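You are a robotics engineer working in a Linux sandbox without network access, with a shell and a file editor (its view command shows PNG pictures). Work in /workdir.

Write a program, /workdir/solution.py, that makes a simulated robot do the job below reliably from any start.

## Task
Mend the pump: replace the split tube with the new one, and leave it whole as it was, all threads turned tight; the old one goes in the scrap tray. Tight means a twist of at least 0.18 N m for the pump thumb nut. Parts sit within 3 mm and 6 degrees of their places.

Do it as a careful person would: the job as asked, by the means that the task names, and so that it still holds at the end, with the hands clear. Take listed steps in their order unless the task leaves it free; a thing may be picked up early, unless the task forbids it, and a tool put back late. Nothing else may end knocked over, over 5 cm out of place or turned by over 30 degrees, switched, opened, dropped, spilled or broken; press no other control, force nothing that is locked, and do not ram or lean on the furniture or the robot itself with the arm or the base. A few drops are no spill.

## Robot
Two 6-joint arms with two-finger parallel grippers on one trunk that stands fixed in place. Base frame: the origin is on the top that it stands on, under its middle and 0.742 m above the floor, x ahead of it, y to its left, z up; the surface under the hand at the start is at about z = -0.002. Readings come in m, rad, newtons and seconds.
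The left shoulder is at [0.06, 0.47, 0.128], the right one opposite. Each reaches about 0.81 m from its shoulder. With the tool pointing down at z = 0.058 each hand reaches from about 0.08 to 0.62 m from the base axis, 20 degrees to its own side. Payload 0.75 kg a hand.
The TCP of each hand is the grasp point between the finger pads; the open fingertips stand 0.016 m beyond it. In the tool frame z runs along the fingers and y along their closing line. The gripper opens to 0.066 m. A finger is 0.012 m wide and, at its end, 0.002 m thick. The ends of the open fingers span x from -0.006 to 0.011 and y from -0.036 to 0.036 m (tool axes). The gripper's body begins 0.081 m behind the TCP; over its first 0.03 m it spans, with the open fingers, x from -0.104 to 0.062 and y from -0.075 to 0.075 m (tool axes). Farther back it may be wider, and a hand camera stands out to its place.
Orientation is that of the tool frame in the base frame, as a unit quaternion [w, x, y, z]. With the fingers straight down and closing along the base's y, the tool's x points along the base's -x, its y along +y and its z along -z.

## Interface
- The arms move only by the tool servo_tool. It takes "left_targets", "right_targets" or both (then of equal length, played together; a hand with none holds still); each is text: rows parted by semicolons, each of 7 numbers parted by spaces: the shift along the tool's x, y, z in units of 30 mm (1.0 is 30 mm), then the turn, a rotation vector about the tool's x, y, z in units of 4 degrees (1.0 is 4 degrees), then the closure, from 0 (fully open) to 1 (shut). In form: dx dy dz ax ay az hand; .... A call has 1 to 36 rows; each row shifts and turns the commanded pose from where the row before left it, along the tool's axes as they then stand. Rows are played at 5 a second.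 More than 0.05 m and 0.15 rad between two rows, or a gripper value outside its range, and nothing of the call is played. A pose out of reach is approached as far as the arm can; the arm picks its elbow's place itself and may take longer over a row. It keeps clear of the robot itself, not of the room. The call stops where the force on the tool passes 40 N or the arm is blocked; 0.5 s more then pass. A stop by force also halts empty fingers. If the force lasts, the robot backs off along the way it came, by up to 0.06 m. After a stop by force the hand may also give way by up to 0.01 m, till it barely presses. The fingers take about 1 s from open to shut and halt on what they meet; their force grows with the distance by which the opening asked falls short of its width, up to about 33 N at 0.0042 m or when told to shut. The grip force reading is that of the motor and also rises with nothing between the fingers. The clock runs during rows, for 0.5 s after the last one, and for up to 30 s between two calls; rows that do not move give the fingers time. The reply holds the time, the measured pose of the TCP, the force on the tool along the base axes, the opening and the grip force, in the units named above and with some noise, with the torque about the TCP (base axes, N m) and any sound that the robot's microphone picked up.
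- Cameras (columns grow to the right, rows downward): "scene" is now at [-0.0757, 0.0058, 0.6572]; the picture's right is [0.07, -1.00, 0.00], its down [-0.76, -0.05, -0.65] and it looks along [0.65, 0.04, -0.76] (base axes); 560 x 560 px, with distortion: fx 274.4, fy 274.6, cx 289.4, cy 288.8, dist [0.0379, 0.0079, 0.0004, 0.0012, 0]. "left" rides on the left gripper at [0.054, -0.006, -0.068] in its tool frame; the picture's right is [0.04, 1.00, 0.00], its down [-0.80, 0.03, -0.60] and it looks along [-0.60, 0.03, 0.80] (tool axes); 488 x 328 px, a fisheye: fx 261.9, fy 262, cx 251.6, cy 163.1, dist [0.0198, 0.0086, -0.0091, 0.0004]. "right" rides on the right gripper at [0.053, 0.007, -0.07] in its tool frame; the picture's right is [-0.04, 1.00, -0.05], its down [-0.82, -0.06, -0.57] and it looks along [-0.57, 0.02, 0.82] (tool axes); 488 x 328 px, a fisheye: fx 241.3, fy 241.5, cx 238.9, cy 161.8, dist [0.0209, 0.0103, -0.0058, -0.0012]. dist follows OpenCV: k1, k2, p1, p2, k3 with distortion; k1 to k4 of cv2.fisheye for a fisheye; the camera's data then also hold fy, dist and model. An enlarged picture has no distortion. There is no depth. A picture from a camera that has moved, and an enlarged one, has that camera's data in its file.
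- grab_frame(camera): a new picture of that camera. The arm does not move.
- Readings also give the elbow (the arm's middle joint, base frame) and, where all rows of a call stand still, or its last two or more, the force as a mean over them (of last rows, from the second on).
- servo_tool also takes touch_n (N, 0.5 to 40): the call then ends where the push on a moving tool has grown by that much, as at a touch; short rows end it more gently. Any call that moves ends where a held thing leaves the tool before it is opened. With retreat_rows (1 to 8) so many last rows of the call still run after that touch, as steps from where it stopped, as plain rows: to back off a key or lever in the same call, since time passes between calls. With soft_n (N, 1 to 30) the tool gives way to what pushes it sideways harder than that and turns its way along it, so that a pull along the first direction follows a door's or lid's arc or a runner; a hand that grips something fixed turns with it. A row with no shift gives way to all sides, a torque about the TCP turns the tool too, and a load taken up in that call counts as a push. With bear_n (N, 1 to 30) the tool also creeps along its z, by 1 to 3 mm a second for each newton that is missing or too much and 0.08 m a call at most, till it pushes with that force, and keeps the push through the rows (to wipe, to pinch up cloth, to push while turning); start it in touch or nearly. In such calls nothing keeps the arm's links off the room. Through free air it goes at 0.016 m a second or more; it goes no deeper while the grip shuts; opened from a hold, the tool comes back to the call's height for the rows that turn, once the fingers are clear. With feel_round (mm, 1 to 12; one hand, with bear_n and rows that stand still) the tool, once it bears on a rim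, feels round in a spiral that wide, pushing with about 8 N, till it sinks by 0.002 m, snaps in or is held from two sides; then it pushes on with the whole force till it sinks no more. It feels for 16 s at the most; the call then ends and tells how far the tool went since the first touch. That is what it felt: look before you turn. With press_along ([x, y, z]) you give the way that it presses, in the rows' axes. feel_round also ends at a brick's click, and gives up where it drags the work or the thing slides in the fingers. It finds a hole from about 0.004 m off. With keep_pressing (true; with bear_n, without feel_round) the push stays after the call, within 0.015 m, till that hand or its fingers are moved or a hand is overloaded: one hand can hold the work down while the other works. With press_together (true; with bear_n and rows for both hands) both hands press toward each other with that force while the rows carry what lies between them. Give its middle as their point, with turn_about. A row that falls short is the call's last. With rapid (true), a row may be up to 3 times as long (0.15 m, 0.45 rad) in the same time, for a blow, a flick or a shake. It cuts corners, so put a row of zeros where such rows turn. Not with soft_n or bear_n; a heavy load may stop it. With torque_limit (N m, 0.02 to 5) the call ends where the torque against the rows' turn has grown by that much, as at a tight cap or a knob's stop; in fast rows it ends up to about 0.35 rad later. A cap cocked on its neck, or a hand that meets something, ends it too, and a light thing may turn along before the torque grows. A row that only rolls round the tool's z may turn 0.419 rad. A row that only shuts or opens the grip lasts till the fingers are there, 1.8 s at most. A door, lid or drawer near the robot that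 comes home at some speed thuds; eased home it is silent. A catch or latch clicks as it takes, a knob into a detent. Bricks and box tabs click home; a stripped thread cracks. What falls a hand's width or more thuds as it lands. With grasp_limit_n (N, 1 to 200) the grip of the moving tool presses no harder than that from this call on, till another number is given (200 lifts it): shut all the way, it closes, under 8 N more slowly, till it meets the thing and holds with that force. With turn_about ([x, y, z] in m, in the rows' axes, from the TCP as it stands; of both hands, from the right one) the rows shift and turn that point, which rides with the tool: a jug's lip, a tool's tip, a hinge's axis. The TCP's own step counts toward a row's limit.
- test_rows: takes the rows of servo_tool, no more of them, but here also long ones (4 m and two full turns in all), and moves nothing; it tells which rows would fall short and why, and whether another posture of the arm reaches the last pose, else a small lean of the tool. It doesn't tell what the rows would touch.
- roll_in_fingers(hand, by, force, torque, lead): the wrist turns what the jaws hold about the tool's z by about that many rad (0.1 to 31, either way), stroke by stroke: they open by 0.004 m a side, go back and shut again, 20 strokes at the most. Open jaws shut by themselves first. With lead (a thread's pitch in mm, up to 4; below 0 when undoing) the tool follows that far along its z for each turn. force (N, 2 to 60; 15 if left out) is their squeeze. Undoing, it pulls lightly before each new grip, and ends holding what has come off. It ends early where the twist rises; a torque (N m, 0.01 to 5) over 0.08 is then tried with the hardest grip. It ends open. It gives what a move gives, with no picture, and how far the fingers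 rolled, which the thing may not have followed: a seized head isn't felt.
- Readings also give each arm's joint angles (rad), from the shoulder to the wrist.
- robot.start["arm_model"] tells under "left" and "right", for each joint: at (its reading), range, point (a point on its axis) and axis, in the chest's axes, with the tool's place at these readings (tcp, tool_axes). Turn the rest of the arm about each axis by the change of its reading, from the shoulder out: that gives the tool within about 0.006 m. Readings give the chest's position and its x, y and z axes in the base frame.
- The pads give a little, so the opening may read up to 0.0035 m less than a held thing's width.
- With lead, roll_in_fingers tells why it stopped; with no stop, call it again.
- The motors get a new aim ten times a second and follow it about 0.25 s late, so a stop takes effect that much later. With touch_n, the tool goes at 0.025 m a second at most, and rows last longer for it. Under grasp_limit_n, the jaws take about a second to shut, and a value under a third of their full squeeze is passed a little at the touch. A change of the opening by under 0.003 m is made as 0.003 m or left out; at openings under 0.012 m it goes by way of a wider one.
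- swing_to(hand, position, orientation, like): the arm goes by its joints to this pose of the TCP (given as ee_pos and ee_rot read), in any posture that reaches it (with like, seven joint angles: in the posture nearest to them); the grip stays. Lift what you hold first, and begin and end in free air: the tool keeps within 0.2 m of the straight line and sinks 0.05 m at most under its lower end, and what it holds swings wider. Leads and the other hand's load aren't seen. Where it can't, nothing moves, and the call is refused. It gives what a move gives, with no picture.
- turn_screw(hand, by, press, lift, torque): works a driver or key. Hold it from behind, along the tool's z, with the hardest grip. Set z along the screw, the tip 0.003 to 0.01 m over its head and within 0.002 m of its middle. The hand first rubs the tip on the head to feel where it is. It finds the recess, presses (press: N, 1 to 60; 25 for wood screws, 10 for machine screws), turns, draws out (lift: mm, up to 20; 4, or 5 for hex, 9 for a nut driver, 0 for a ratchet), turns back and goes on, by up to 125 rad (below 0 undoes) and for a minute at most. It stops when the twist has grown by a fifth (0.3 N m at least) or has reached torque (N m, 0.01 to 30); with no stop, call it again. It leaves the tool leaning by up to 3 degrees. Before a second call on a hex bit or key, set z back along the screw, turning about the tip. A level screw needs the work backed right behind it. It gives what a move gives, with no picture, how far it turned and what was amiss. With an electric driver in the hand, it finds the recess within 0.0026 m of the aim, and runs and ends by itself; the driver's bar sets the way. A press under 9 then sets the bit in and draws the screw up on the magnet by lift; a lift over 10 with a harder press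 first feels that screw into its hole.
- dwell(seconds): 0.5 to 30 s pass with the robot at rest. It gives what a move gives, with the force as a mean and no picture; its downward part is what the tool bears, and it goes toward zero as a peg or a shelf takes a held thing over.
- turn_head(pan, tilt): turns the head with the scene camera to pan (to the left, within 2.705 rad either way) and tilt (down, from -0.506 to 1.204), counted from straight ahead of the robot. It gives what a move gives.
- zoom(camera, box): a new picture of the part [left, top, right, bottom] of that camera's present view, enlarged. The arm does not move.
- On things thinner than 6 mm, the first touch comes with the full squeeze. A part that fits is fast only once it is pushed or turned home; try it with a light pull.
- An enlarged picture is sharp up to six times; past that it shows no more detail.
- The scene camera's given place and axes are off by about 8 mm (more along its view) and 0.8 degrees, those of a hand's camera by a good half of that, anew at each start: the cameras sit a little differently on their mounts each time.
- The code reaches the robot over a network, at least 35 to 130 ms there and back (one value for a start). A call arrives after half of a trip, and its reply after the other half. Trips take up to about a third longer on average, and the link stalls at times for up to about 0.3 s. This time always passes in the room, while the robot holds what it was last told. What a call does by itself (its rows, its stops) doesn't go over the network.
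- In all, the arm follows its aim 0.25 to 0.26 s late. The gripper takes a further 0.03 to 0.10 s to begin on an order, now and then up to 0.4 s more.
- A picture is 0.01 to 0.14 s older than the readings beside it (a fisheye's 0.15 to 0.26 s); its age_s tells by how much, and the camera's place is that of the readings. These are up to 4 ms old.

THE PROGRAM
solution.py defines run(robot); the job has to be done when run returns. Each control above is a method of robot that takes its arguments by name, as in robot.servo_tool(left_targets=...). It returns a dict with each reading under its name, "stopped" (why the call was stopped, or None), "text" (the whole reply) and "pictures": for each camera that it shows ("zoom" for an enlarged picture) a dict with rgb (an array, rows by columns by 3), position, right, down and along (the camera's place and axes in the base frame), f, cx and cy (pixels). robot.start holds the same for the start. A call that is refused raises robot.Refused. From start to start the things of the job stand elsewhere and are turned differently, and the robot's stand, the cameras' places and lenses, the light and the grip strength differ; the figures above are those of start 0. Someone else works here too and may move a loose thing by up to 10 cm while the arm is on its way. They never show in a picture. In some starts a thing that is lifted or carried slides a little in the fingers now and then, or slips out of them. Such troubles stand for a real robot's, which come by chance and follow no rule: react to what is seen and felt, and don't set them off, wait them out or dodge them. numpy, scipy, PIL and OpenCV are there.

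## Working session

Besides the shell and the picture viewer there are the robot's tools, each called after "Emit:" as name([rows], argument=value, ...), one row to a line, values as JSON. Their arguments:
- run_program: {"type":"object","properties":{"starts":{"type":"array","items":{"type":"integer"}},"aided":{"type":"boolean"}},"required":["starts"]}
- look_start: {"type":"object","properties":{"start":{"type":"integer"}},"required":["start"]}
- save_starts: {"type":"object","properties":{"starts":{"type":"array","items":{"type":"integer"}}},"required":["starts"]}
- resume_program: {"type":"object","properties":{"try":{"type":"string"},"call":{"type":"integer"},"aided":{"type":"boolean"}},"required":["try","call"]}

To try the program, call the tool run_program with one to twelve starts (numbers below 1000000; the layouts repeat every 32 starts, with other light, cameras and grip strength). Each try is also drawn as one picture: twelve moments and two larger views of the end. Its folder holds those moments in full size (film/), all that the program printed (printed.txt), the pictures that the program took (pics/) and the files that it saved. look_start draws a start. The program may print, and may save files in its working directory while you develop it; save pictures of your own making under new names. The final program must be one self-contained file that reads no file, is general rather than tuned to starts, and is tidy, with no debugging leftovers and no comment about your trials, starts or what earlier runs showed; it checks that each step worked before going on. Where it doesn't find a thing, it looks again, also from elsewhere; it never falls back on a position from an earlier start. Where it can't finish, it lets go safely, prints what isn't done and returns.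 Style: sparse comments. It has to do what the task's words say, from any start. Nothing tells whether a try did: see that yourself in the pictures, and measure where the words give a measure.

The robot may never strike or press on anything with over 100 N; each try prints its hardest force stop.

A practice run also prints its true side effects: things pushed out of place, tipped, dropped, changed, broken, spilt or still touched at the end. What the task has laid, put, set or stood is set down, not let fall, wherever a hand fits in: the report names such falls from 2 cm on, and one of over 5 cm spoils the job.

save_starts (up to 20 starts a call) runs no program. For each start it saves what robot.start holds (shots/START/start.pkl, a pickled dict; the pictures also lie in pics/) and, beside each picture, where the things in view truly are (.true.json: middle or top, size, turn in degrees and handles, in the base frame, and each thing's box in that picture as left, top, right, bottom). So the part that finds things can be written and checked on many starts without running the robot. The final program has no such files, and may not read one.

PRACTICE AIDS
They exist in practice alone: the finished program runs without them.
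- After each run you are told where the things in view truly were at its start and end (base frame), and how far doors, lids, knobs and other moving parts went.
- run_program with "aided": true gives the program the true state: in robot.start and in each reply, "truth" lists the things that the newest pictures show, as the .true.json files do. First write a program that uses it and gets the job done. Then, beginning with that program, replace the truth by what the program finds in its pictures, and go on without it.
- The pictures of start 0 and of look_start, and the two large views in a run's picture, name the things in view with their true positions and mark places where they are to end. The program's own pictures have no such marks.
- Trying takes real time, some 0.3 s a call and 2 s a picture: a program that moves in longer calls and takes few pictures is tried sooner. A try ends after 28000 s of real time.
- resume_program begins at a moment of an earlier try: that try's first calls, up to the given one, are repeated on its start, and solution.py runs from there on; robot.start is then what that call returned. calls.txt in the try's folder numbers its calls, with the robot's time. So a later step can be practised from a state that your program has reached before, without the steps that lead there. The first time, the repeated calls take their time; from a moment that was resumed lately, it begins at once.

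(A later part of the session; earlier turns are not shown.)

```bash
cd /workdir && ls && ls dev && wc -l dev/p*.py && cat dev/p1_math.py dev/p4_arm.py
```

```text
d
dev
ed.py
lg.py
mk.sh
mont.py
old
pics
runs
shots
solution.py
start0
a1.py
a2.py
a3.py
a4.py
a5.py
a6.py
a7.py
a8.py
base.py
build.py
bundle.py
bundle2.py
d005.pkl
d006.pkl
d012.pkl
dfing.pkl
geo.json
geo.py
harness.py
lib.py
p1_math.py
p2_vision.py
p3_shapes.py
p4_arm.py
p5_world.py
p6_handling.py
p7_job.py
plot.py
t1.py
t10.py
t11.py
t2.py
t3.py
t4.py
t5.py
t6.py
t7.py
t8.py
t9.py
vis.py
   91 dev/p1_math.py
  221 dev/p2_vision.py
  106 dev/p3_shapes.py
  244 dev/p4_arm.py
  324 dev/p5_world.py
  225 dev/p6_handling.py
  229 dev/p7_job.py
   20 dev/plot.py
 1460 total
"""Replace the tube of a roller pump: nuts off, cover off, tubes swapped, cover on, nuts tight."""
import cv2
import numpy as np
from scipy.optimize import least_squares
from scipy.spatial import ConvexHull
from scipy.spatial.transform import Rotation

MM = 1e-3
DEG = np.pi / 180
DOWN = np.diag([-1.0, 1.0, -1.0])


class Trouble(Exception):
    """A step did not work."""


# ---------------------------------------------------------------- poses

def pose(R=None, p=(0, 0, 0)):
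    T = np.eye(4)
    if R is not None:
        T[:3, :3] = R
    T[:3, 3] = p
    return T


def shift(x=0.0, y=0.0, z=0.0):
    return pose(None, (x, y, z))


def rotv(v):
    return cv2.Rodrigues(np.array(v, float))[0]


def logr(T):
    return Rotation.from_matrix(T[:3, :3]).as_rotvec()


def rz(angle):
    return rotv([0, 0, angle])


def inv(T):
    return pose(T[:3, :3].T, -T[:3, :3].T @ T[:3, 3])


def apply(T, points):
    return np.asarray(points) @ T[:3, :3].T + T[:3, 3]


def twist(x):
    return pose(rotv(x[3:6]), x[:3])


def untwist(T):
    return np.r_[T[:3, 3], logr(T)]


def nudged(T, x):
    return pose(rotv(x[3:6]) @ T[:3, :3], T[:3, 3] + x[:3])


def miss(goal, T):
    return np.r_[goal[:3, 3] - T[:3, 3], logr(goal[:3, :3] @ T[:3, :3].T)]


def norm(v):
    return np.linalg.norm(v, axis=-1)


def unit(v):
    return v / np.maximum(norm(v), 1e-12)[..., None]


def wrap(angle):
    return (angle + np.pi) % (2 * np.pi) - np.pi


def yaw_of(T):
    return np.arctan2(T[1, 0], T[0, 0])


def tilt_of(T):
    return np.arccos(np.clip(T[2, 2], -1, 1))


def spread(side, up, tilt, turn):
    """Standard deviations of a pose, given in mm and degrees."""
    return np.array([side * MM, side * MM, up * MM, tilt * DEG, tilt * DEG, turn * DEG])


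# ---------------------------------------------------------------- arms

JOINTS = [0, 1, 3, 4, 5, 6]
FULL_GAP = 0.066
TIP = 0.016


class Link:
    """The robot, with its latest readings."""

    def __init__(self, robot):
        self.robot, self.last = robot, robot.start

    def __call__(self, name, **arguments):
        try:
            reply = getattr(self.robot, name)(**arguments)
        except self.robot.Refused as refusal:
            raise Trouble(f'{name} was refused: {refusal}')
        if 'left_ee_pos' in reply:
            self.last = reply
        return reply


class Chain:
    def __init__(self, model, chest):
        self.at = np.array(model['at'])[JOINTS]
        self.point = np.array(model['point'])[JOINTS] + chest
        self.axis = unit(np.array(model['axis'])[JOINTS])
        axes = Rotation.from_matrix(np.array(model['tool_axes']).T).as_matrix()
        self.home = pose(axes, np.array(model['tcp']) + chest)
        self.shoulder = self.point[1]
        self.wrist = apply(inv(self.home), self.point[4])
        self.sense = np.sign(self.axis[5] @ axes[:, 2])
        self.axis[5], self.point[5] = self.sense * axes[:, 2], self.home[:3, 3]

    def forward(self, q):
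        T, axes, points = np.eye(4), [], []
        for axis, point, angle in zip(self.axis, self.point, q - self.at):
            axes.append(T[:3, :3] @ axis)
            points.append(apply(T, point))
            R = rotv(axis * angle)
            T = T @ pose(R, point - R @ point)
        T = T @ self.home
        return T, np.vstack([np.cross(axes, T[:3, 3] - np.array(points)).T, np.array(axes).T])

    def stretch(self, T):
        return norm(apply(T, self.wrist) - self.shoulder)

    def inverse(self, T, q=None):
        fresh = q is None
        if fresh:
            now, then = (apply(P, self.wrist) - self.shoulder for P in (T, self.home))
            swing = wrap(np.arctan2(now[1], now[0]) - np.arctan2(then[1], then[0]))
            q = np.array([self.at[0] + swing * self.axis[0, 2], 0.3, 1.3, 0, 1.5, 0])
            F, J = self.forward(q)
            q[5] = wrap(yaw_of(T) - yaw_of(F)) * np.sign(J[5, 5])
        for _ in range(40):
            F, J = self.forward(q)
            error = miss(T, F)
            if np.abs(error).max() < 1e-6:
                break
            d = np.linalg.solve(J.T @ J + 1e-6 * np.eye(6), J.T @ error)
            q = q + d * min(1, 0.25 / max(np.abs(d).max(), 1e-9))
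        return wrap(q) if fresh else q


class Arm:
    """One arm. Its poses are true ones: the readings corrected by what its camera has seen."""

    STRETCH = 0.597
    # A fading shake of the wrist, which frees its joints from their friction.
    DITHER = np.outer([1, -0.8, 0.6, -0.4, 0.2, 0], [0, 0, 0, 0.02, 0.02, 0.02])

    def __init__(self, link, side):
        start = link.last
        self.link, self.side, self.sign = link, side, 1 if side == 'left' else -1
        self.chain = Chain(start['arm_model'][side], np.array(start['chest position']))
        self.lens = start['pictures'][side]
        self.told_mount = inv(self.read()) @ camera_pose(self.lens)
        self.mount = self.told_mount
        self.offsets, self.base, self.fix = np.zeros(6), np.zeros(6), np.zeros(6)
        self.aim = self.joints()
        self.closure = 0.0

    def reading(self, name):
        return self.link.last[f'{self.side}_{name}']

    def read(self):
        w, x, y, z = self.reading('ee_rot')
        return pose(Rotation.from_quat([x, y, z, w]).as_matrix(), self.reading('ee_pos'))

    def gap(self):
        return self.reading('finger_gap')

    def torque(self):
        """The twist against a forward roll of the hand."""
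        return -self.read()[:3, 2] @ self.reading('torque')

    def joints(self):
        q = np.array(self.reading('joint angles'))[JOINTS]
        T, J = self.chain.forward(q)
        w = np.array([100, 100, 100, 1, 1, 1])
        return q + np.linalg.solve(J.T @ (w[:, None] * J) + np.eye(6), J.T @ (w * miss(self.read(), T)))

    def pose(self, q=None):
        q = self.joints() if q is None else q
        return nudged(self.chain.forward(q + self.offsets)[0], self.base + self.fix)

    def camera(self):
        return self.pose() @ self.mount

    def solve(self, T, near=None):
        T = nudged(T, -self.base - self.fix)
        over = max(0.0, self.chain.stretch(T) - self.STRETCH)
        T[:3, 3] -= over * unit(apply(T, self.chain.wrist) - self.chain.shoulder) * [1.1, 1.1, 0]
        if near is not None:
            return self.chain.inverse(T, near + self.offsets) - self.offsets
        return wrap(self.chain.inverse(T) - self.offsets)

    def facing(self, p, turn=0.0):
        """Fingers down at a point, with the wrist turned that far from its middle."""
        d = np.asarray(p) - self.chain.shoulder
        return pose(rz(np.arctan2(d[1], d[0]) - turn) @ DOWN, p)

    def turned(self):
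        return self.chain.sense * (self.joints() + self.offsets)[5]

    def posture(self, tools):
        """The stretch of the arm and the turn of the wrist for an array of tool poses."""
        d = tools[..., :3, :3] @ self.chain.wrist + tools[..., :3, 3] - self.chain.shoulder
        heading = np.arctan2(-tools[..., 0, 1], tools[..., 1, 1])
        return norm(d), wrap(np.arctan2(d[..., 1], d[..., 0]) - heading)

    def send(self, aims, **options):
        """Play joint aims as rows of tool steps."""
        steps, q = [], self.aim
        for aim in aims:
            d = untwist(inv(self.chain.forward(q)[0]) @ self.chain.forward(aim)[0])
            angle = max(norm(d[3:]), abs(aim[5] - q[5]))
            count = int(max(norm(d[:3]) / 0.045, angle / (0.14 if (aim - q)[:5].any() else 0.41))) + 1
            steps += [q + (aim - q) * (k + 1) / count for k in range(count)]
            q = aim
        for first in range(0, len(steps), 36):
            rows, T = [], self.chain.forward(self.aim)[0]
            for aim in steps[first:first + 36]:
                N = self.chain.forward(aim)[0]
                row = np.r_[untwist(inv(T) @ N) / np.repeat([0.03, 4 * DEG], 3), self.closure]
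                rows.append(' '.join(f'{v:.5f}' for v in row))
                T = N
            reply = self.link('servo_tool', **{f'{self.side}_targets': ';'.join(rows)}, **options)
            self.aim = aim
            if reply['stopped'] or 'out of reach' in reply['text']:
                self.aim = self.joints()
                raise Trouble(f"the {self.side} arm stopped: {reply['stopped'] or 'out of reach'}")

    def go(self, *goals, step=0.035, rest=1, dither=False):
        """Straight lines through the goals."""
        q, T, aims = self.aim, self.pose(self.aim), []
        for goal in goals:
            begin, end = q, self.solve(goal)
            roll = abs(end[5] - q[5])
            angle = max(norm(miss(goal, T)[3:]), roll + abs(end[0] - q[0]) * (roll > 1.5))
            count = int(max(norm(goal[:3, 3] - T[:3, 3]) / step, angle / 0.13)) + 1
            for t in np.arange(1, count + 1) / count:
                blend = begin + t * (end - begin)
                q = self.solve(pose(self.pose(blend)[:3, :3], (T + t * (goal - T))[:3, 3]), blend)
                aims.append(q)
            T = goal
        self.send(aims + (list(q + self.DITHER) if dither else [q] * rest))

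    def trim(self, error, point, gain):
        """The change of aim that moves a point of the tool by the error, with shoulder and wrist alone."""
        T, J = self.chain.forward(self.joints() + self.offsets)
        J[:3] += np.cross(J[3:].T, T[:3, :3] @ point).T
        free, w, dq = [1, 3, 4, 5], 1 / spread(0.1, 0.3, 1.2, 0.3), np.zeros(6)
        dq[free] = np.linalg.lstsq(w[:, None] * J[:, free], w * error, rcond=None)[0]
        return gain * dq

    def settle(self, goal, allowed, point=(0, 0, TIP), tries=5):
        """Bring a point of the tool to its place; tells whether it was there already."""
        at = shift(*point)
        for attempt in range(tries):
            error = miss(goal @ at, self.pose() @ at)
            debug('settle', error / spread(1, 1, 1, 1), (self.aim - self.joints()) * 1e3)  # DEV
            e = np.abs(error / allowed)
            if max(norm(e[:2]), e[2], norm(e[3:5]), e[5]) < 1:
                return attempt == 0
            self.send(self.aim + self.trim(error, point, 0.7 if norm(error[:3]) > 2 * MM else 0.4) + self.DITHER)
        return False

    def height(self):
        return self.pose()[2, 3]

    def lag(self):
        """How far the command lies below the hand."""
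        return self.height() - self.pose(self.aim)[2, 3]

    def rise(self, height, step=0.008):
        self.go(shift(z=height) @ self.pose(self.aim), step=step, rest=0)

    def dip(self, depth):
        """Go down by the shoulder alone, so that no other joint slips sideways."""
        self.send([self.aim - np.eye(6)[1] * depth / self.chain.forward(self.aim)[1][2, 1]])

    def bear(self, lead):
        """Set how far the shoulder's command lies below it: about a newton for each mm beyond its friction."""
        lever = -self.chain.forward(self.aim)[1][2, 1]
        self.dip(lead - lever * (self.aim - self.joints())[1])

    def lower(self, depth, step=0.003, straight=True):
        """Go down by that much; tells False if the hand comes to bear on something first."""
        goal, free_lag = self.height() - depth, max(self.lag(), 0.007)
        while self.height() > goal:
            if self.lag() > free_lag + 1.2 * step:
                return False
            before = self.height()
            if straight:
                self.rise(-step)
            else:
                self.dip(step)
            if before - self.height() > 0.7 * step:
                free_lag = min(self.lag(), 0.015)
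            debug('lower', (before - self.height()) * 1e3, 'lag', self.lag() * 1e3, 'xy', (self.pose() @ shift(z=TIP))[:2, 3] * 1e3, 'F', self.reading('wrist_force'))  # DEV
        return True

    def wiggle(self, size, drift=0):
        """Swelling and fading circles of the wrist, while the aim drifts."""
        t = np.linspace(0, 1, 22)[:, None]
        a = 7 * np.pi * t
        circles = np.c_[0 * a, 0 * a, 0 * a, np.cos(a), np.sin(a), np.sin(1.6 * a)]
        self.send(self.aim + np.minimum(3 * t, 1) * drift + size * np.sin(np.pi * t) * circles)

    def roll(self, angle):
        self.send([self.aim + np.eye(6)[5] * self.chain.sense * angle])

    def roll_to(self, angle):
        self.roll(angle - self.chain.sense * self.aim[5])

    def grip(self, gap, **options):
        self.closure = float(np.clip(1 - gap / FULL_GAP, 0, 1))
        self.send([self.aim] * 3, **options)
        return self.gap()
```

```bash
cd /workdir && cat dev/p6_handling.py dev/p7_job.py
```

```text
# ---------------------------------------------------------------- taking and placing

class Handling(World):
    def __init__(self, robot):
        super().__init__(robot)
        self.out = list(self.arms)

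    def clear(self, but=None):
        """Park the hands, out of each other's way and out of the head's view."""
        for arm in [arm for arm in self.out if arm is not but]:
            self.cross(arm, arm.facing([0.27, arm.sign * 0.34, 0.22]))
            self.out.remove(arm)

    def cross(self, arm, goal, **options):
        """Go to the goal over the top of the pump."""
        top = 0.11 if self.pump.local is None else self.pump.pose()[2, 3] + self.pump.corners[:, 2].max()
        points = np.vstack([(0, 0, TIP)] + [apply(part.local, part.corners) for part in self.held_by(arm)])
        ends = [(T, top + 0.022 - apply(T, points)[:, 2].min()) for T in (arm.pose(), goal)]
        arm.go(*[shift(z=lift) @ T for T, lift in ends if lift > 0], goal, **options)

    def travel(self, arm, goal):
        self.clear(but=arm)
        self.out = [arm]
        self.cross(arm, goal, rest=2)

    def find(self, part, near):
        """Search the work place with the head's camera, then with those of the hands."""
        self.clear()
        for tile in self.tiles(near):
            if self.search(self.head, part, self.ground(tile)):
                return
        for tile in self.tiles(near):
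            arm = self.left if tile[1] > 0 else self.right
            post = arm.facing([*tile, 0.19]) @ shift(0.07)
            if 0.3 < arm.posture(post)[0] < 0.58 and norm(post[:2, 3]) > 0.16 and tile[0] < 0.4:
                self.travel(arm, post)
                if self.search(arm, part, self.ground(tile)):
                    return
        raise Trouble(f'the {part.name} was not found')

    def at_pump(self, part):
        return norm((inv(self.pump.pose()) @ part.pose())[:2, 3] - part.seat[:2, 3]) < 0.025

    def see(self, arm, part):
        """Measure a part with a hand's camera."""
        held = part.holder is arm
        if held and not self.holds(arm, part):
            raise Trouble(f'the {part.name} slipped out')
        if part.holder is self.pump:
            doubt = spread(0.4, 1, 0.3, 0.5)
        else:
            doubt = spread(0.8, 0.8, 1.2, 1.2) if held else spread(5, 0.2, 0.2, 2.5)
        if isinstance(part, Nut):
            doubt[5] = 8 * DEG
        if not (self.look_at_pump if self.at_pump(part) else self.look_at)(arm, part, doubt):
            raise Trouble(f'the {part.name} is not where it was')

    def holds(self, arm, part):
        return -0.004 < arm.gap() - part.width * part.mm < 0.003

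    def efforts(self, part, places, grasps):
        """How awkward each grasp is, by place, arm and grasp; infinite where it cannot be had."""
        tools, result = np.array(places)[:, None] @ np.array(grasps), []
        lean = np.arccos(np.clip(-tools[..., 2, 2], -1, 1))
        for arm in self.arms:
            stretch, turn = arm.posture(shift(z=0.035) @ tools)
            ok = (stretch > 0.22) & (stretch < 0.592) & (np.abs(turn) < 2.75)
            points = tools[ok][:, :3, :3] @ hand_points(part.opening()).T + tools[ok][:, :3, 3:]
            room = self.room(points.transpose(0, 2, 1), part)
            cost = np.where(ok, 3 * (stretch / 0.59) ** 20 + (turn / 2) ** 2 + lean / 0.15, np.inf)
            cost[ok] += np.where(room < -MM, np.inf, np.maximum(1 - room / 0.012, 0) ** 2).sum(1)
            result.append(cost)
        return np.stack(result, 1)

    def free_places(self, part):
        """The nearest poses in which the part can stand clear of everything, and how far off they are."""
        grid = np.mgrid[0.02:0.42:0.02, -0.28:0.29:0.02].reshape(2, -1).T
        turns = (0,) if isinstance(part, Cover) else np.arange(6) * np.pi / 3
        places = np.array([part.standing(spot, yaw_of(self.pump.pose()) + turn)
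                           for spot in map(self.ground, grid[norm(grid) > 0.18]) for turn in turns])
        half = part.corners.max(0) - part.middle
        outline = [(*(part.middle + half * [x, y, 0])[:2], 0.006) for x in (-1, 0, 1) for y in (-1, 0, 1)]
        points = np.array([apply(T, outline) for T in places])
        inset = self.inset(self.pump, self.pump.shape[-1], points)
        ok = (inset > 0.01).all(1) | (inset < -0.015).all(1)
        ok &= (apply(inv(self.pump.pose()), points)[..., 1] < 0.07).all(1) & (np.abs(points[..., 1]) < 0.31).all(1)
        places = places[ok][(self.room(points[ok], part) > 0.027).all(1)]
        if not len(places):
            raise Trouble(f'there is no room for the {part.name}')
        distances = norm(places[:, :3, 3] - part.pose()[:3, 3])
        nearest = np.argsort(distances)[:40 * len(turns)]
        return places[nearest], distances[nearest]

    def fetch(self, part, places, costs=0):
        """Get the part into a hand that can take it to one of the places; gives that place's index."""
        costs = np.reshape(costs, (-1, 1, 1))
        if part.holder in self.arms:
            total = (costs + self.efforts(part, places, [inv(part.local)]))[:, self.arms.index(part.holder), 0]
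            if np.isfinite(total.min()):
                return total.argmin()
            raise Trouble(f'the {part.name} cannot get there in this grasp')
        grasps = [part.grasp(turn, lean) for turn in part.turns for lean in part.leans]
        first, last = self.efforts(part, [part.pose()], grasps), costs + self.efforts(part, places, grasps)
        if not np.isfinite(first + last).any():
            stops, distances = self.free_places(part)
            between = self.efforts(part, stops, grasps)
            onward = (between + last.min(0)).min((1, 2)) + distances / 0.05
            if not np.isfinite((first + between).min((1, 2)) + onward).any():
                raise Trouble(f'the {part.name} is out of reach')
            self.set_down(part, stops[self.fetch(part, stops, onward)])
            return self.fetch(part, places, costs)
        place, side, grasp = np.unravel_index((first + last).argmin(), last.shape)
        debug('plan', part.name, self.arms[side].side, 'cost', (first + last).min(), 'grasp', grasp, 'to', places[place][:3, 3] * 1e3)  # DEV
        self.take(self.arms[side], part, grasps[grasp])
        self.lift(part)
        return place

    def take(self, arm, part, grasp):
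        arm.closure = 1 - part.opening() / FULL_GAP
        self.travel(arm, shift(z=0.04) @ part.pose() @ grasp)
        for height in (0.018, 0):
            self.see(arm, part)
            goal = part.pose() @ grasp
            arm.go(shift(z=arm.height() - goal[2, 3]) @ goal, shift(z=height - 2 * MM) @ goal, step=0.008, dither=True)
        arm.settle(goal, spread(1.2, 1.5, 3, 2), tries=3)
        arm.grip(0, grasp_limit_n=200)
        debug('took', part.name, arm.gap(), miss(goal, arm.pose()) / spread(1, 1, 1, 1))  # DEV
        if not self.holds(arm, part):
            raise Trouble(f'the grip missed the {part.name}')
        part.put(arm)

    def lift(self, part):
        arm, seated = part.holder, self.at_pump(part)
        arm.bear(-0.011)
        for _ in range(3):
            arm.rise((part.free + 8) * part.mm - self.height(part) if seated else 0.02, step=0.005)
            self.see(arm, part)
            if not seated or self.height(part) > (part.free + 1) * part.mm:
                return
            arm.wiggle(0.02)
            if self.height(part) < part.free * part.mm / 2:
                break
        raise Trouble(f'the {part.name} does not come off')

    def release(self, part, holder=None):
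        arm = part.holder
        arm.bear(-0.003)
        part.put(holder)
        arm.grip(part.opening())
        arm.bear(-0.012)
        arm.rise(0.025)

    def set_down(self, part, place):
        arm = part.holder
        self.travel(arm, shift(z=0.03) @ place @ inv(part.local))
        self.see(arm, part)
        self.touch_down(part, place)

    def touch_down(self, part, place):
        arm = part.holder
        arm.go(shift(z=0.006) @ place @ inv(part.local), step=0.01)
        if arm.lower(0.03):
            raise Trouble(f'the {part.name} found nothing to stand on')
        debug('touched', part.name, (part.pose() - place)[:3, 3] * 1e3)  # DEV
        self.release(part)
        self.see(arm, part)

    def put_aside(self, part):
        places, distances = self.free_places(part)
        self.set_down(part, places[self.fetch(part, places, distances / 0.05)])

    def over_seat(self, part, height, offset):
        """The tool's pose that holds the part over its seat, and the point of the part that matters."""
        turn = np.round(yaw_of(self.from_seat(part)) / part.period) * part.period
        goal = self.pump.pose() @ part.seat @ pose(rz(turn), (*offset, height)) @ inv(part.local)
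        return goal, apply(part.local, np.r_[part.tips[:2], 0] * part.mm)

    def align(self, part, height, offset):
        arm = part.holder
        allowed = spread(0.5, 2, 1.5, 15 if isinstance(part, Nut) else 0.35)
        for attempt in range(4):
            self.see(arm, part)
            goal, point = self.over_seat(part, height, offset)
            if not attempt:
                arm.go(shift(z=0.01) @ goal, shift(z=-2 * MM) @ goal, step=0.005, dither=True)
            elif arm.settle(goal, allowed, point):
                break

    def feel_in(self, part, offset):
        """Lower the part, and where it catches work it toward its seat; tells whether it got home."""
        arm, mm = part.holder, part.mm
        for _ in range(5):
            if arm.lower(self.height(part) - (part.free - 4) * mm, 0.002, straight=False):
                arm.lower(self.height(part) + 0.005)
            self.see(arm, part)
            debug('inserted', part.name, untwist(self.from_seat(part)) / spread(1, 1, 1, 1))  # DEV
            height = self.height(part)
            if height < part.home * mm:
                return True
            goal, point = self.over_seat(part, height, offset * (height > (part.free - 4) * mm))
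            arm.bear(0.002)
            arm.wiggle(0.015, arm.trim(miss(goal @ shift(*point), arm.pose() @ shift(*point)), point, 1))
        return False

    def insert(self, part):
        arm, mm = part.holder, part.mm
        for attempt in range(6):
            offset = np.array(part.lead_in) * mm + 0.45 * MM * np.sqrt(attempt) * rz(2.4 * attempt)[:2, 0]
            self.align(part, (part.free + 3.5) * mm, offset)
            debug('aligned', part.name, untwist(self.from_seat(part)) / spread(1, 1, 1, 1))  # DEV
            if self.feel_in(part, offset):
                return
            arm.bear(-0.013)
            arm.rise((part.free + 20) * mm - self.height(part))
        raise Trouble(f'the {part.name} does not go into its place')

    def install(self, part):
        turns = np.arange(12) * part.period if isinstance(part, Nut) else (0,)
        places = [self.pump.pose() @ part.seat @ pose(rz(turn)) for turn in turns]
        place = places[self.fetch(part, places)]
        self.travel(part.holder, shift(z=(part.free + 18) * part.mm) @ place @ inv(part.local))
        checkpoint(self, 'over_' + part.name)  # DEV
        self.insert(part)


# ---------------------------------------------------------------- the job

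class Repair(Handling):
    STROKE = 2.85
    TIGHT = 0.33

    def survey(self):
        """Find the pump, and learn from it how the arms and cameras truly stand."""
        self.find(self.pump, (0.26, 0))
        sights = []

        def sight(eye, sway, **search):
            nuts = {nut: spread(0.1, 0.7, 0, 8) for nut in self.nuts}
            seen = self.measure(eye, self.picture(eye, [self.pump]), nuts, sway, [self.pump, self.cover, self.old],
                                search=100, growths=(0.94, 1, 1.06), **search)
            if seen.score > self.GOOD:
                seen.accept()
                T = inv(self.pump.pose()) @ eye.camera()
                sights.append((eye, None if eye is self.head else eye.joints(), pose(T[:3, :3], T[:3, 3] / self.scale)))
                self.calibrate(sights)
            return seen.score > self.GOOD

        sight(self.head, spread(5, 9, 0.5, 0.5))
        for arm in self.arms:
            count, mounted, middle = 0, self.calibrate_mount(arm), self.pump.pose()[:3, 3]
            for turn, back, up, out in ((0, 55, 130, 0), (0.8, 20, 95, 20), (-0.8, 20, 95, 20), (0, 130, 90, 0)):
                over = apply(arm.facing(middle), np.array([out, 0, -up]) * MM)
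                self.travel(arm, arm.facing(over, turn) @ shift(back * MM))
                mounted = mounted or self.calibrate_mount(arm)
                count += sight(arm, spread(8, 8, 4, 5), turns=np.arange(-3, 4) * 3 * DEG)
            if count < 3:
                raise Trouble(f'the {arm.side} camera does not make out the pump')
        for part, x in ((self.new, -0.17), (self.tray, 0.23)):
            self.find(part, apply(self.pump.pose(), (x, 0, 0)))

    def on_nut(self, arm, nut, turn):
        """The tool's pose for turning a nut on its stud, with the fingertips clear of the cover."""
        height = 4.5 * MM + 0.75 * max(self.height(nut), 0)
        return arm.facing(apply(self.pump.pose() @ nut.seat, (0, 0, height + TIP)), turn)

    def nearer(self, part):
        return min(self.arms, key=lambda arm: norm(arm.chain.shoulder - part.pose()[:3, 3]))

    def grip_nut(self, nut):
        arm = self.nearer(nut)
        self.take(arm, nut, inv(nut.pose()) @ self.on_nut(arm, nut, 0))
        return arm

    def regrip(self, arm, nut, turn, force):
        arm.grip(nut.width * nut.mm + 0.008)
        arm.roll_to(turn)
        arm.settle(self.on_nut(arm, nut, arm.turned()), spread(1, 1.5, 3, 30), tries=3)
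        arm.grip(0, grasp_limit_n=force)
        if not self.holds(arm, nut):
            raise Trouble(f'the grip missed the {nut.name}')

    def comes_free(self, arm, nut):
        """Try a nut with a light pull."""
        rest, hand = self.height(nut), arm.height()
        nut.put(arm)
        for pull in (0.011, 0.014, 0.017, 0.02):
            if arm.height() < hand + 0.006:
                arm.bear(-pull)
        self.see(arm, nut)
        debug('lifted', self.height(nut) * 1e3, 'lag', arm.lag() * 1e3)  # DEV
        if self.height(nut) > rest + 1.5 * MM:
            return True
        arm.lower(arm.height() - hand, straight=False)
        nut.put(self.pump)
        self.see(arm, nut)
        return False

    def unscrew(self, nut):
        arm = self.grip_nut(nut)
        nut.put(self.pump)
        for _ in range(16):
            before = self.height(nut)
            arm.roll_to(-self.STROKE)
            self.see(arm, nut)
            height = self.height(nut)
            debug('height', height * 1e3); truth('pump thumb nut')  # DEV
            if (height > 7.5 * MM or 4 * MM < height < before + 0.35 * MM) and self.comes_free(arm, nut):
                arm.grip(0, grasp_limit_n=200)
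                return self.lift(nut)
            self.regrip(arm, nut, self.STROKE, 12)
        raise Trouble(f'the {nut.name} does not come off')

    def run_down(self, arm, nut):
        """Turn a nut down with a grip so light that it slips when the nut is home."""
        for _ in range(16):
            before = self.height(nut)
            if before > 4.5 * MM:
                arm.bear(0.004)
            arm.roll_to(self.STROKE)
            twist_now = arm.torque()  # DEV
            self.see(arm, nut)
            debug('height', self.height(nut) * 1e3, 'twist', twist_now, 'lag', arm.lag() * 1e3, 'tips', (arm.height() - TIP - (self.pump.pose() @ nut.seat)[2, 3]) * 1e3); truth('pump thumb nut')  # DEV
            if before < 1.5 * MM and before - 0.4 * MM < self.height(nut) < 1.2 * MM:
                return
            if before > 4.5 * MM:
                arm.bear(-0.001)
            self.regrip(arm, nut, -self.STROKE, 10)
        raise Trouble(f'the {nut.name} does not run down')

    def tighten(self, arm, nut):
        def twists():
            for _ in range(24):
                arm.roll(0.04)
                debug('twist', arm.torque(), (arm.aim - arm.joints())[5])  # DEV
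                yield arm.torque()

        for attempt in range(4):
            arm.grip(nut.width * nut.mm + 0.008)
            arm.roll_to(-1)
            friction = np.mean([twist_now for _, twist_now in zip(range(5), twists())][1:])
            self.regrip(arm, nut, -0.7 + 0.13 * attempt, 200)
            before = 0
            for twist_now in twists():
                if min(before, twist_now) - friction > self.TIGHT - 0.03 * attempt:
                    return
                before = twist_now
        raise Trouble(f'the {nut.name} does not get tight')

    def take_off(self, part):
        if isinstance(part, Nut) and part.holder is self.pump:
            self.unscrew(part)
        self.put_aside(part)

    def scrap(self, tube):
        def places():
            return [tube.standing(self.ground(self.tray.pose()[:3, 3]), yaw_of(self.tray.pose()) + turn)
                    for turn in np.arange(4) * np.pi / 2]

        choice = self.fetch(tube, places())
        arm = tube.holder
        self.travel(arm, shift(z=0.05) @ places()[choice] @ inv(tube.local))
        self.see(arm, tube)
        self.see(arm, self.tray)
        arm.go(shift(z=0.035) @ places()[choice] @ inv(tube.local))
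        self.touch_down(tube, places()[choice])

    def put_in(self, part):
        self.install(part)
        arm = part.holder
        self.release(part, self.pump)
        self.see(arm, part)
        debug('seated', part.name, untwist(self.from_seat(part)) / spread(1, 1, 1, 1))  # DEV

    def put_on_nut(self, nut):
        if nut.holder is self.pump:
            self.grip_nut(nut)
        else:
            self.install(nut)
        arm = nut.holder
        nut.put(self.pump)
        self.run_down(arm, nut)
        checkpoint(self, 'snug_' + nut.name)  # DEV
        self.tighten(arm, nut)
        nut.put(arm)
        self.release(nut, self.pump)
        self.see(arm, nut)
        debug('seated', nut.name, untwist(self.from_seat(nut)) / spread(1, 1, 1, 1)); truth('pump thumb nut')  # DEV

    def let_go(self):
        """Free the hands: what they carry is set down, what is at its seat stays there."""
        for arm in self.out:
            for part in self.held_by(arm):
                if not self.holds(arm, part):
                    part.put(None)
                elif self.at_pump(part) and self.height(part) < (part.free - 3) * part.mm:
                    self.release(part, self.pump)
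                else:
                    self.put_aside(part)
            arm.grip(max(arm.gap() + 0.01, 0.02))
        self.clear()

    def on_seat(self, part):
        """Look whether a part is on its seat."""
        last = part.pose()
        turn = np.round(yaw_of(self.from_seat(part)) / part.period) * part.period
        height = np.clip(self.height(part), 0, part.home * part.mm - 2 * MM)
        part.put(self.pump, self.pump.pose() @ part.seat @ pose(rz(turn), (0, 0, height)))
        arm = self.nearer(part)
        self.travel(arm, arm.facing(apply(part.pose(), (0, 0, 0.08))) @ shift(0.03))
        try:
            self.see(arm, part)
            if norm(self.from_seat(part)[:2, 3]) < 2.5 * MM and self.height(part) < (part.free - 3) * part.mm:
                return True
        except Trouble:
            pass
        part.put(None, last)
        return False

    def take_stock(self, handled):
        """Find out anew where everything is."""
        self.head.fix = np.zeros(6)
        if self.refind(self.head, self.picture(self.head, [self.pump]), self.pump, spread(10, 0, 0, 4)) < self.GOOD:
            self.find(self.pump, self.pump.pose()[:3, 3])
        if self.at_pump(handled) and self.on_seat(handled):
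            handled = None
        self.clear()
        loose = [part for part in self.held_by(None) if part is not self.pump]
        lost = {part: apply(part.pose(), part.middle) for part in loose
                if part is handled or not self.look_at(self.head, part, spread(4, 0, 0, 3))}
        for part in lost:
            part.local = None
        for part, near in reversed(lost.items()):
            self.find(part, near)

    def steps(self):
        return [*[(self.take_off, part, 'taken off') for part in (*self.nuts, self.cover)],
                (self.scrap, self.old, 'laid in the scrap tray'),
                *[(self.put_in, part, 'fitted') for part in (self.new, self.cover)],
                *[(self.put_on_nut, nut, 'screwed on tight') for nut in self.nuts]]

    def persist(self, step, part):
        for left in range(4, -1, -1):
            try:
                return step(part)
            except Trouble as trouble:
                print(f'Setback: {trouble}.')
                checkpoint(self, 'trouble%d' % DEV['rec'].calls)  # DEV
                if not left:
                    raise
            self.let_go()
            self.take_stock(part)
            compare(self)  # DEV
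```

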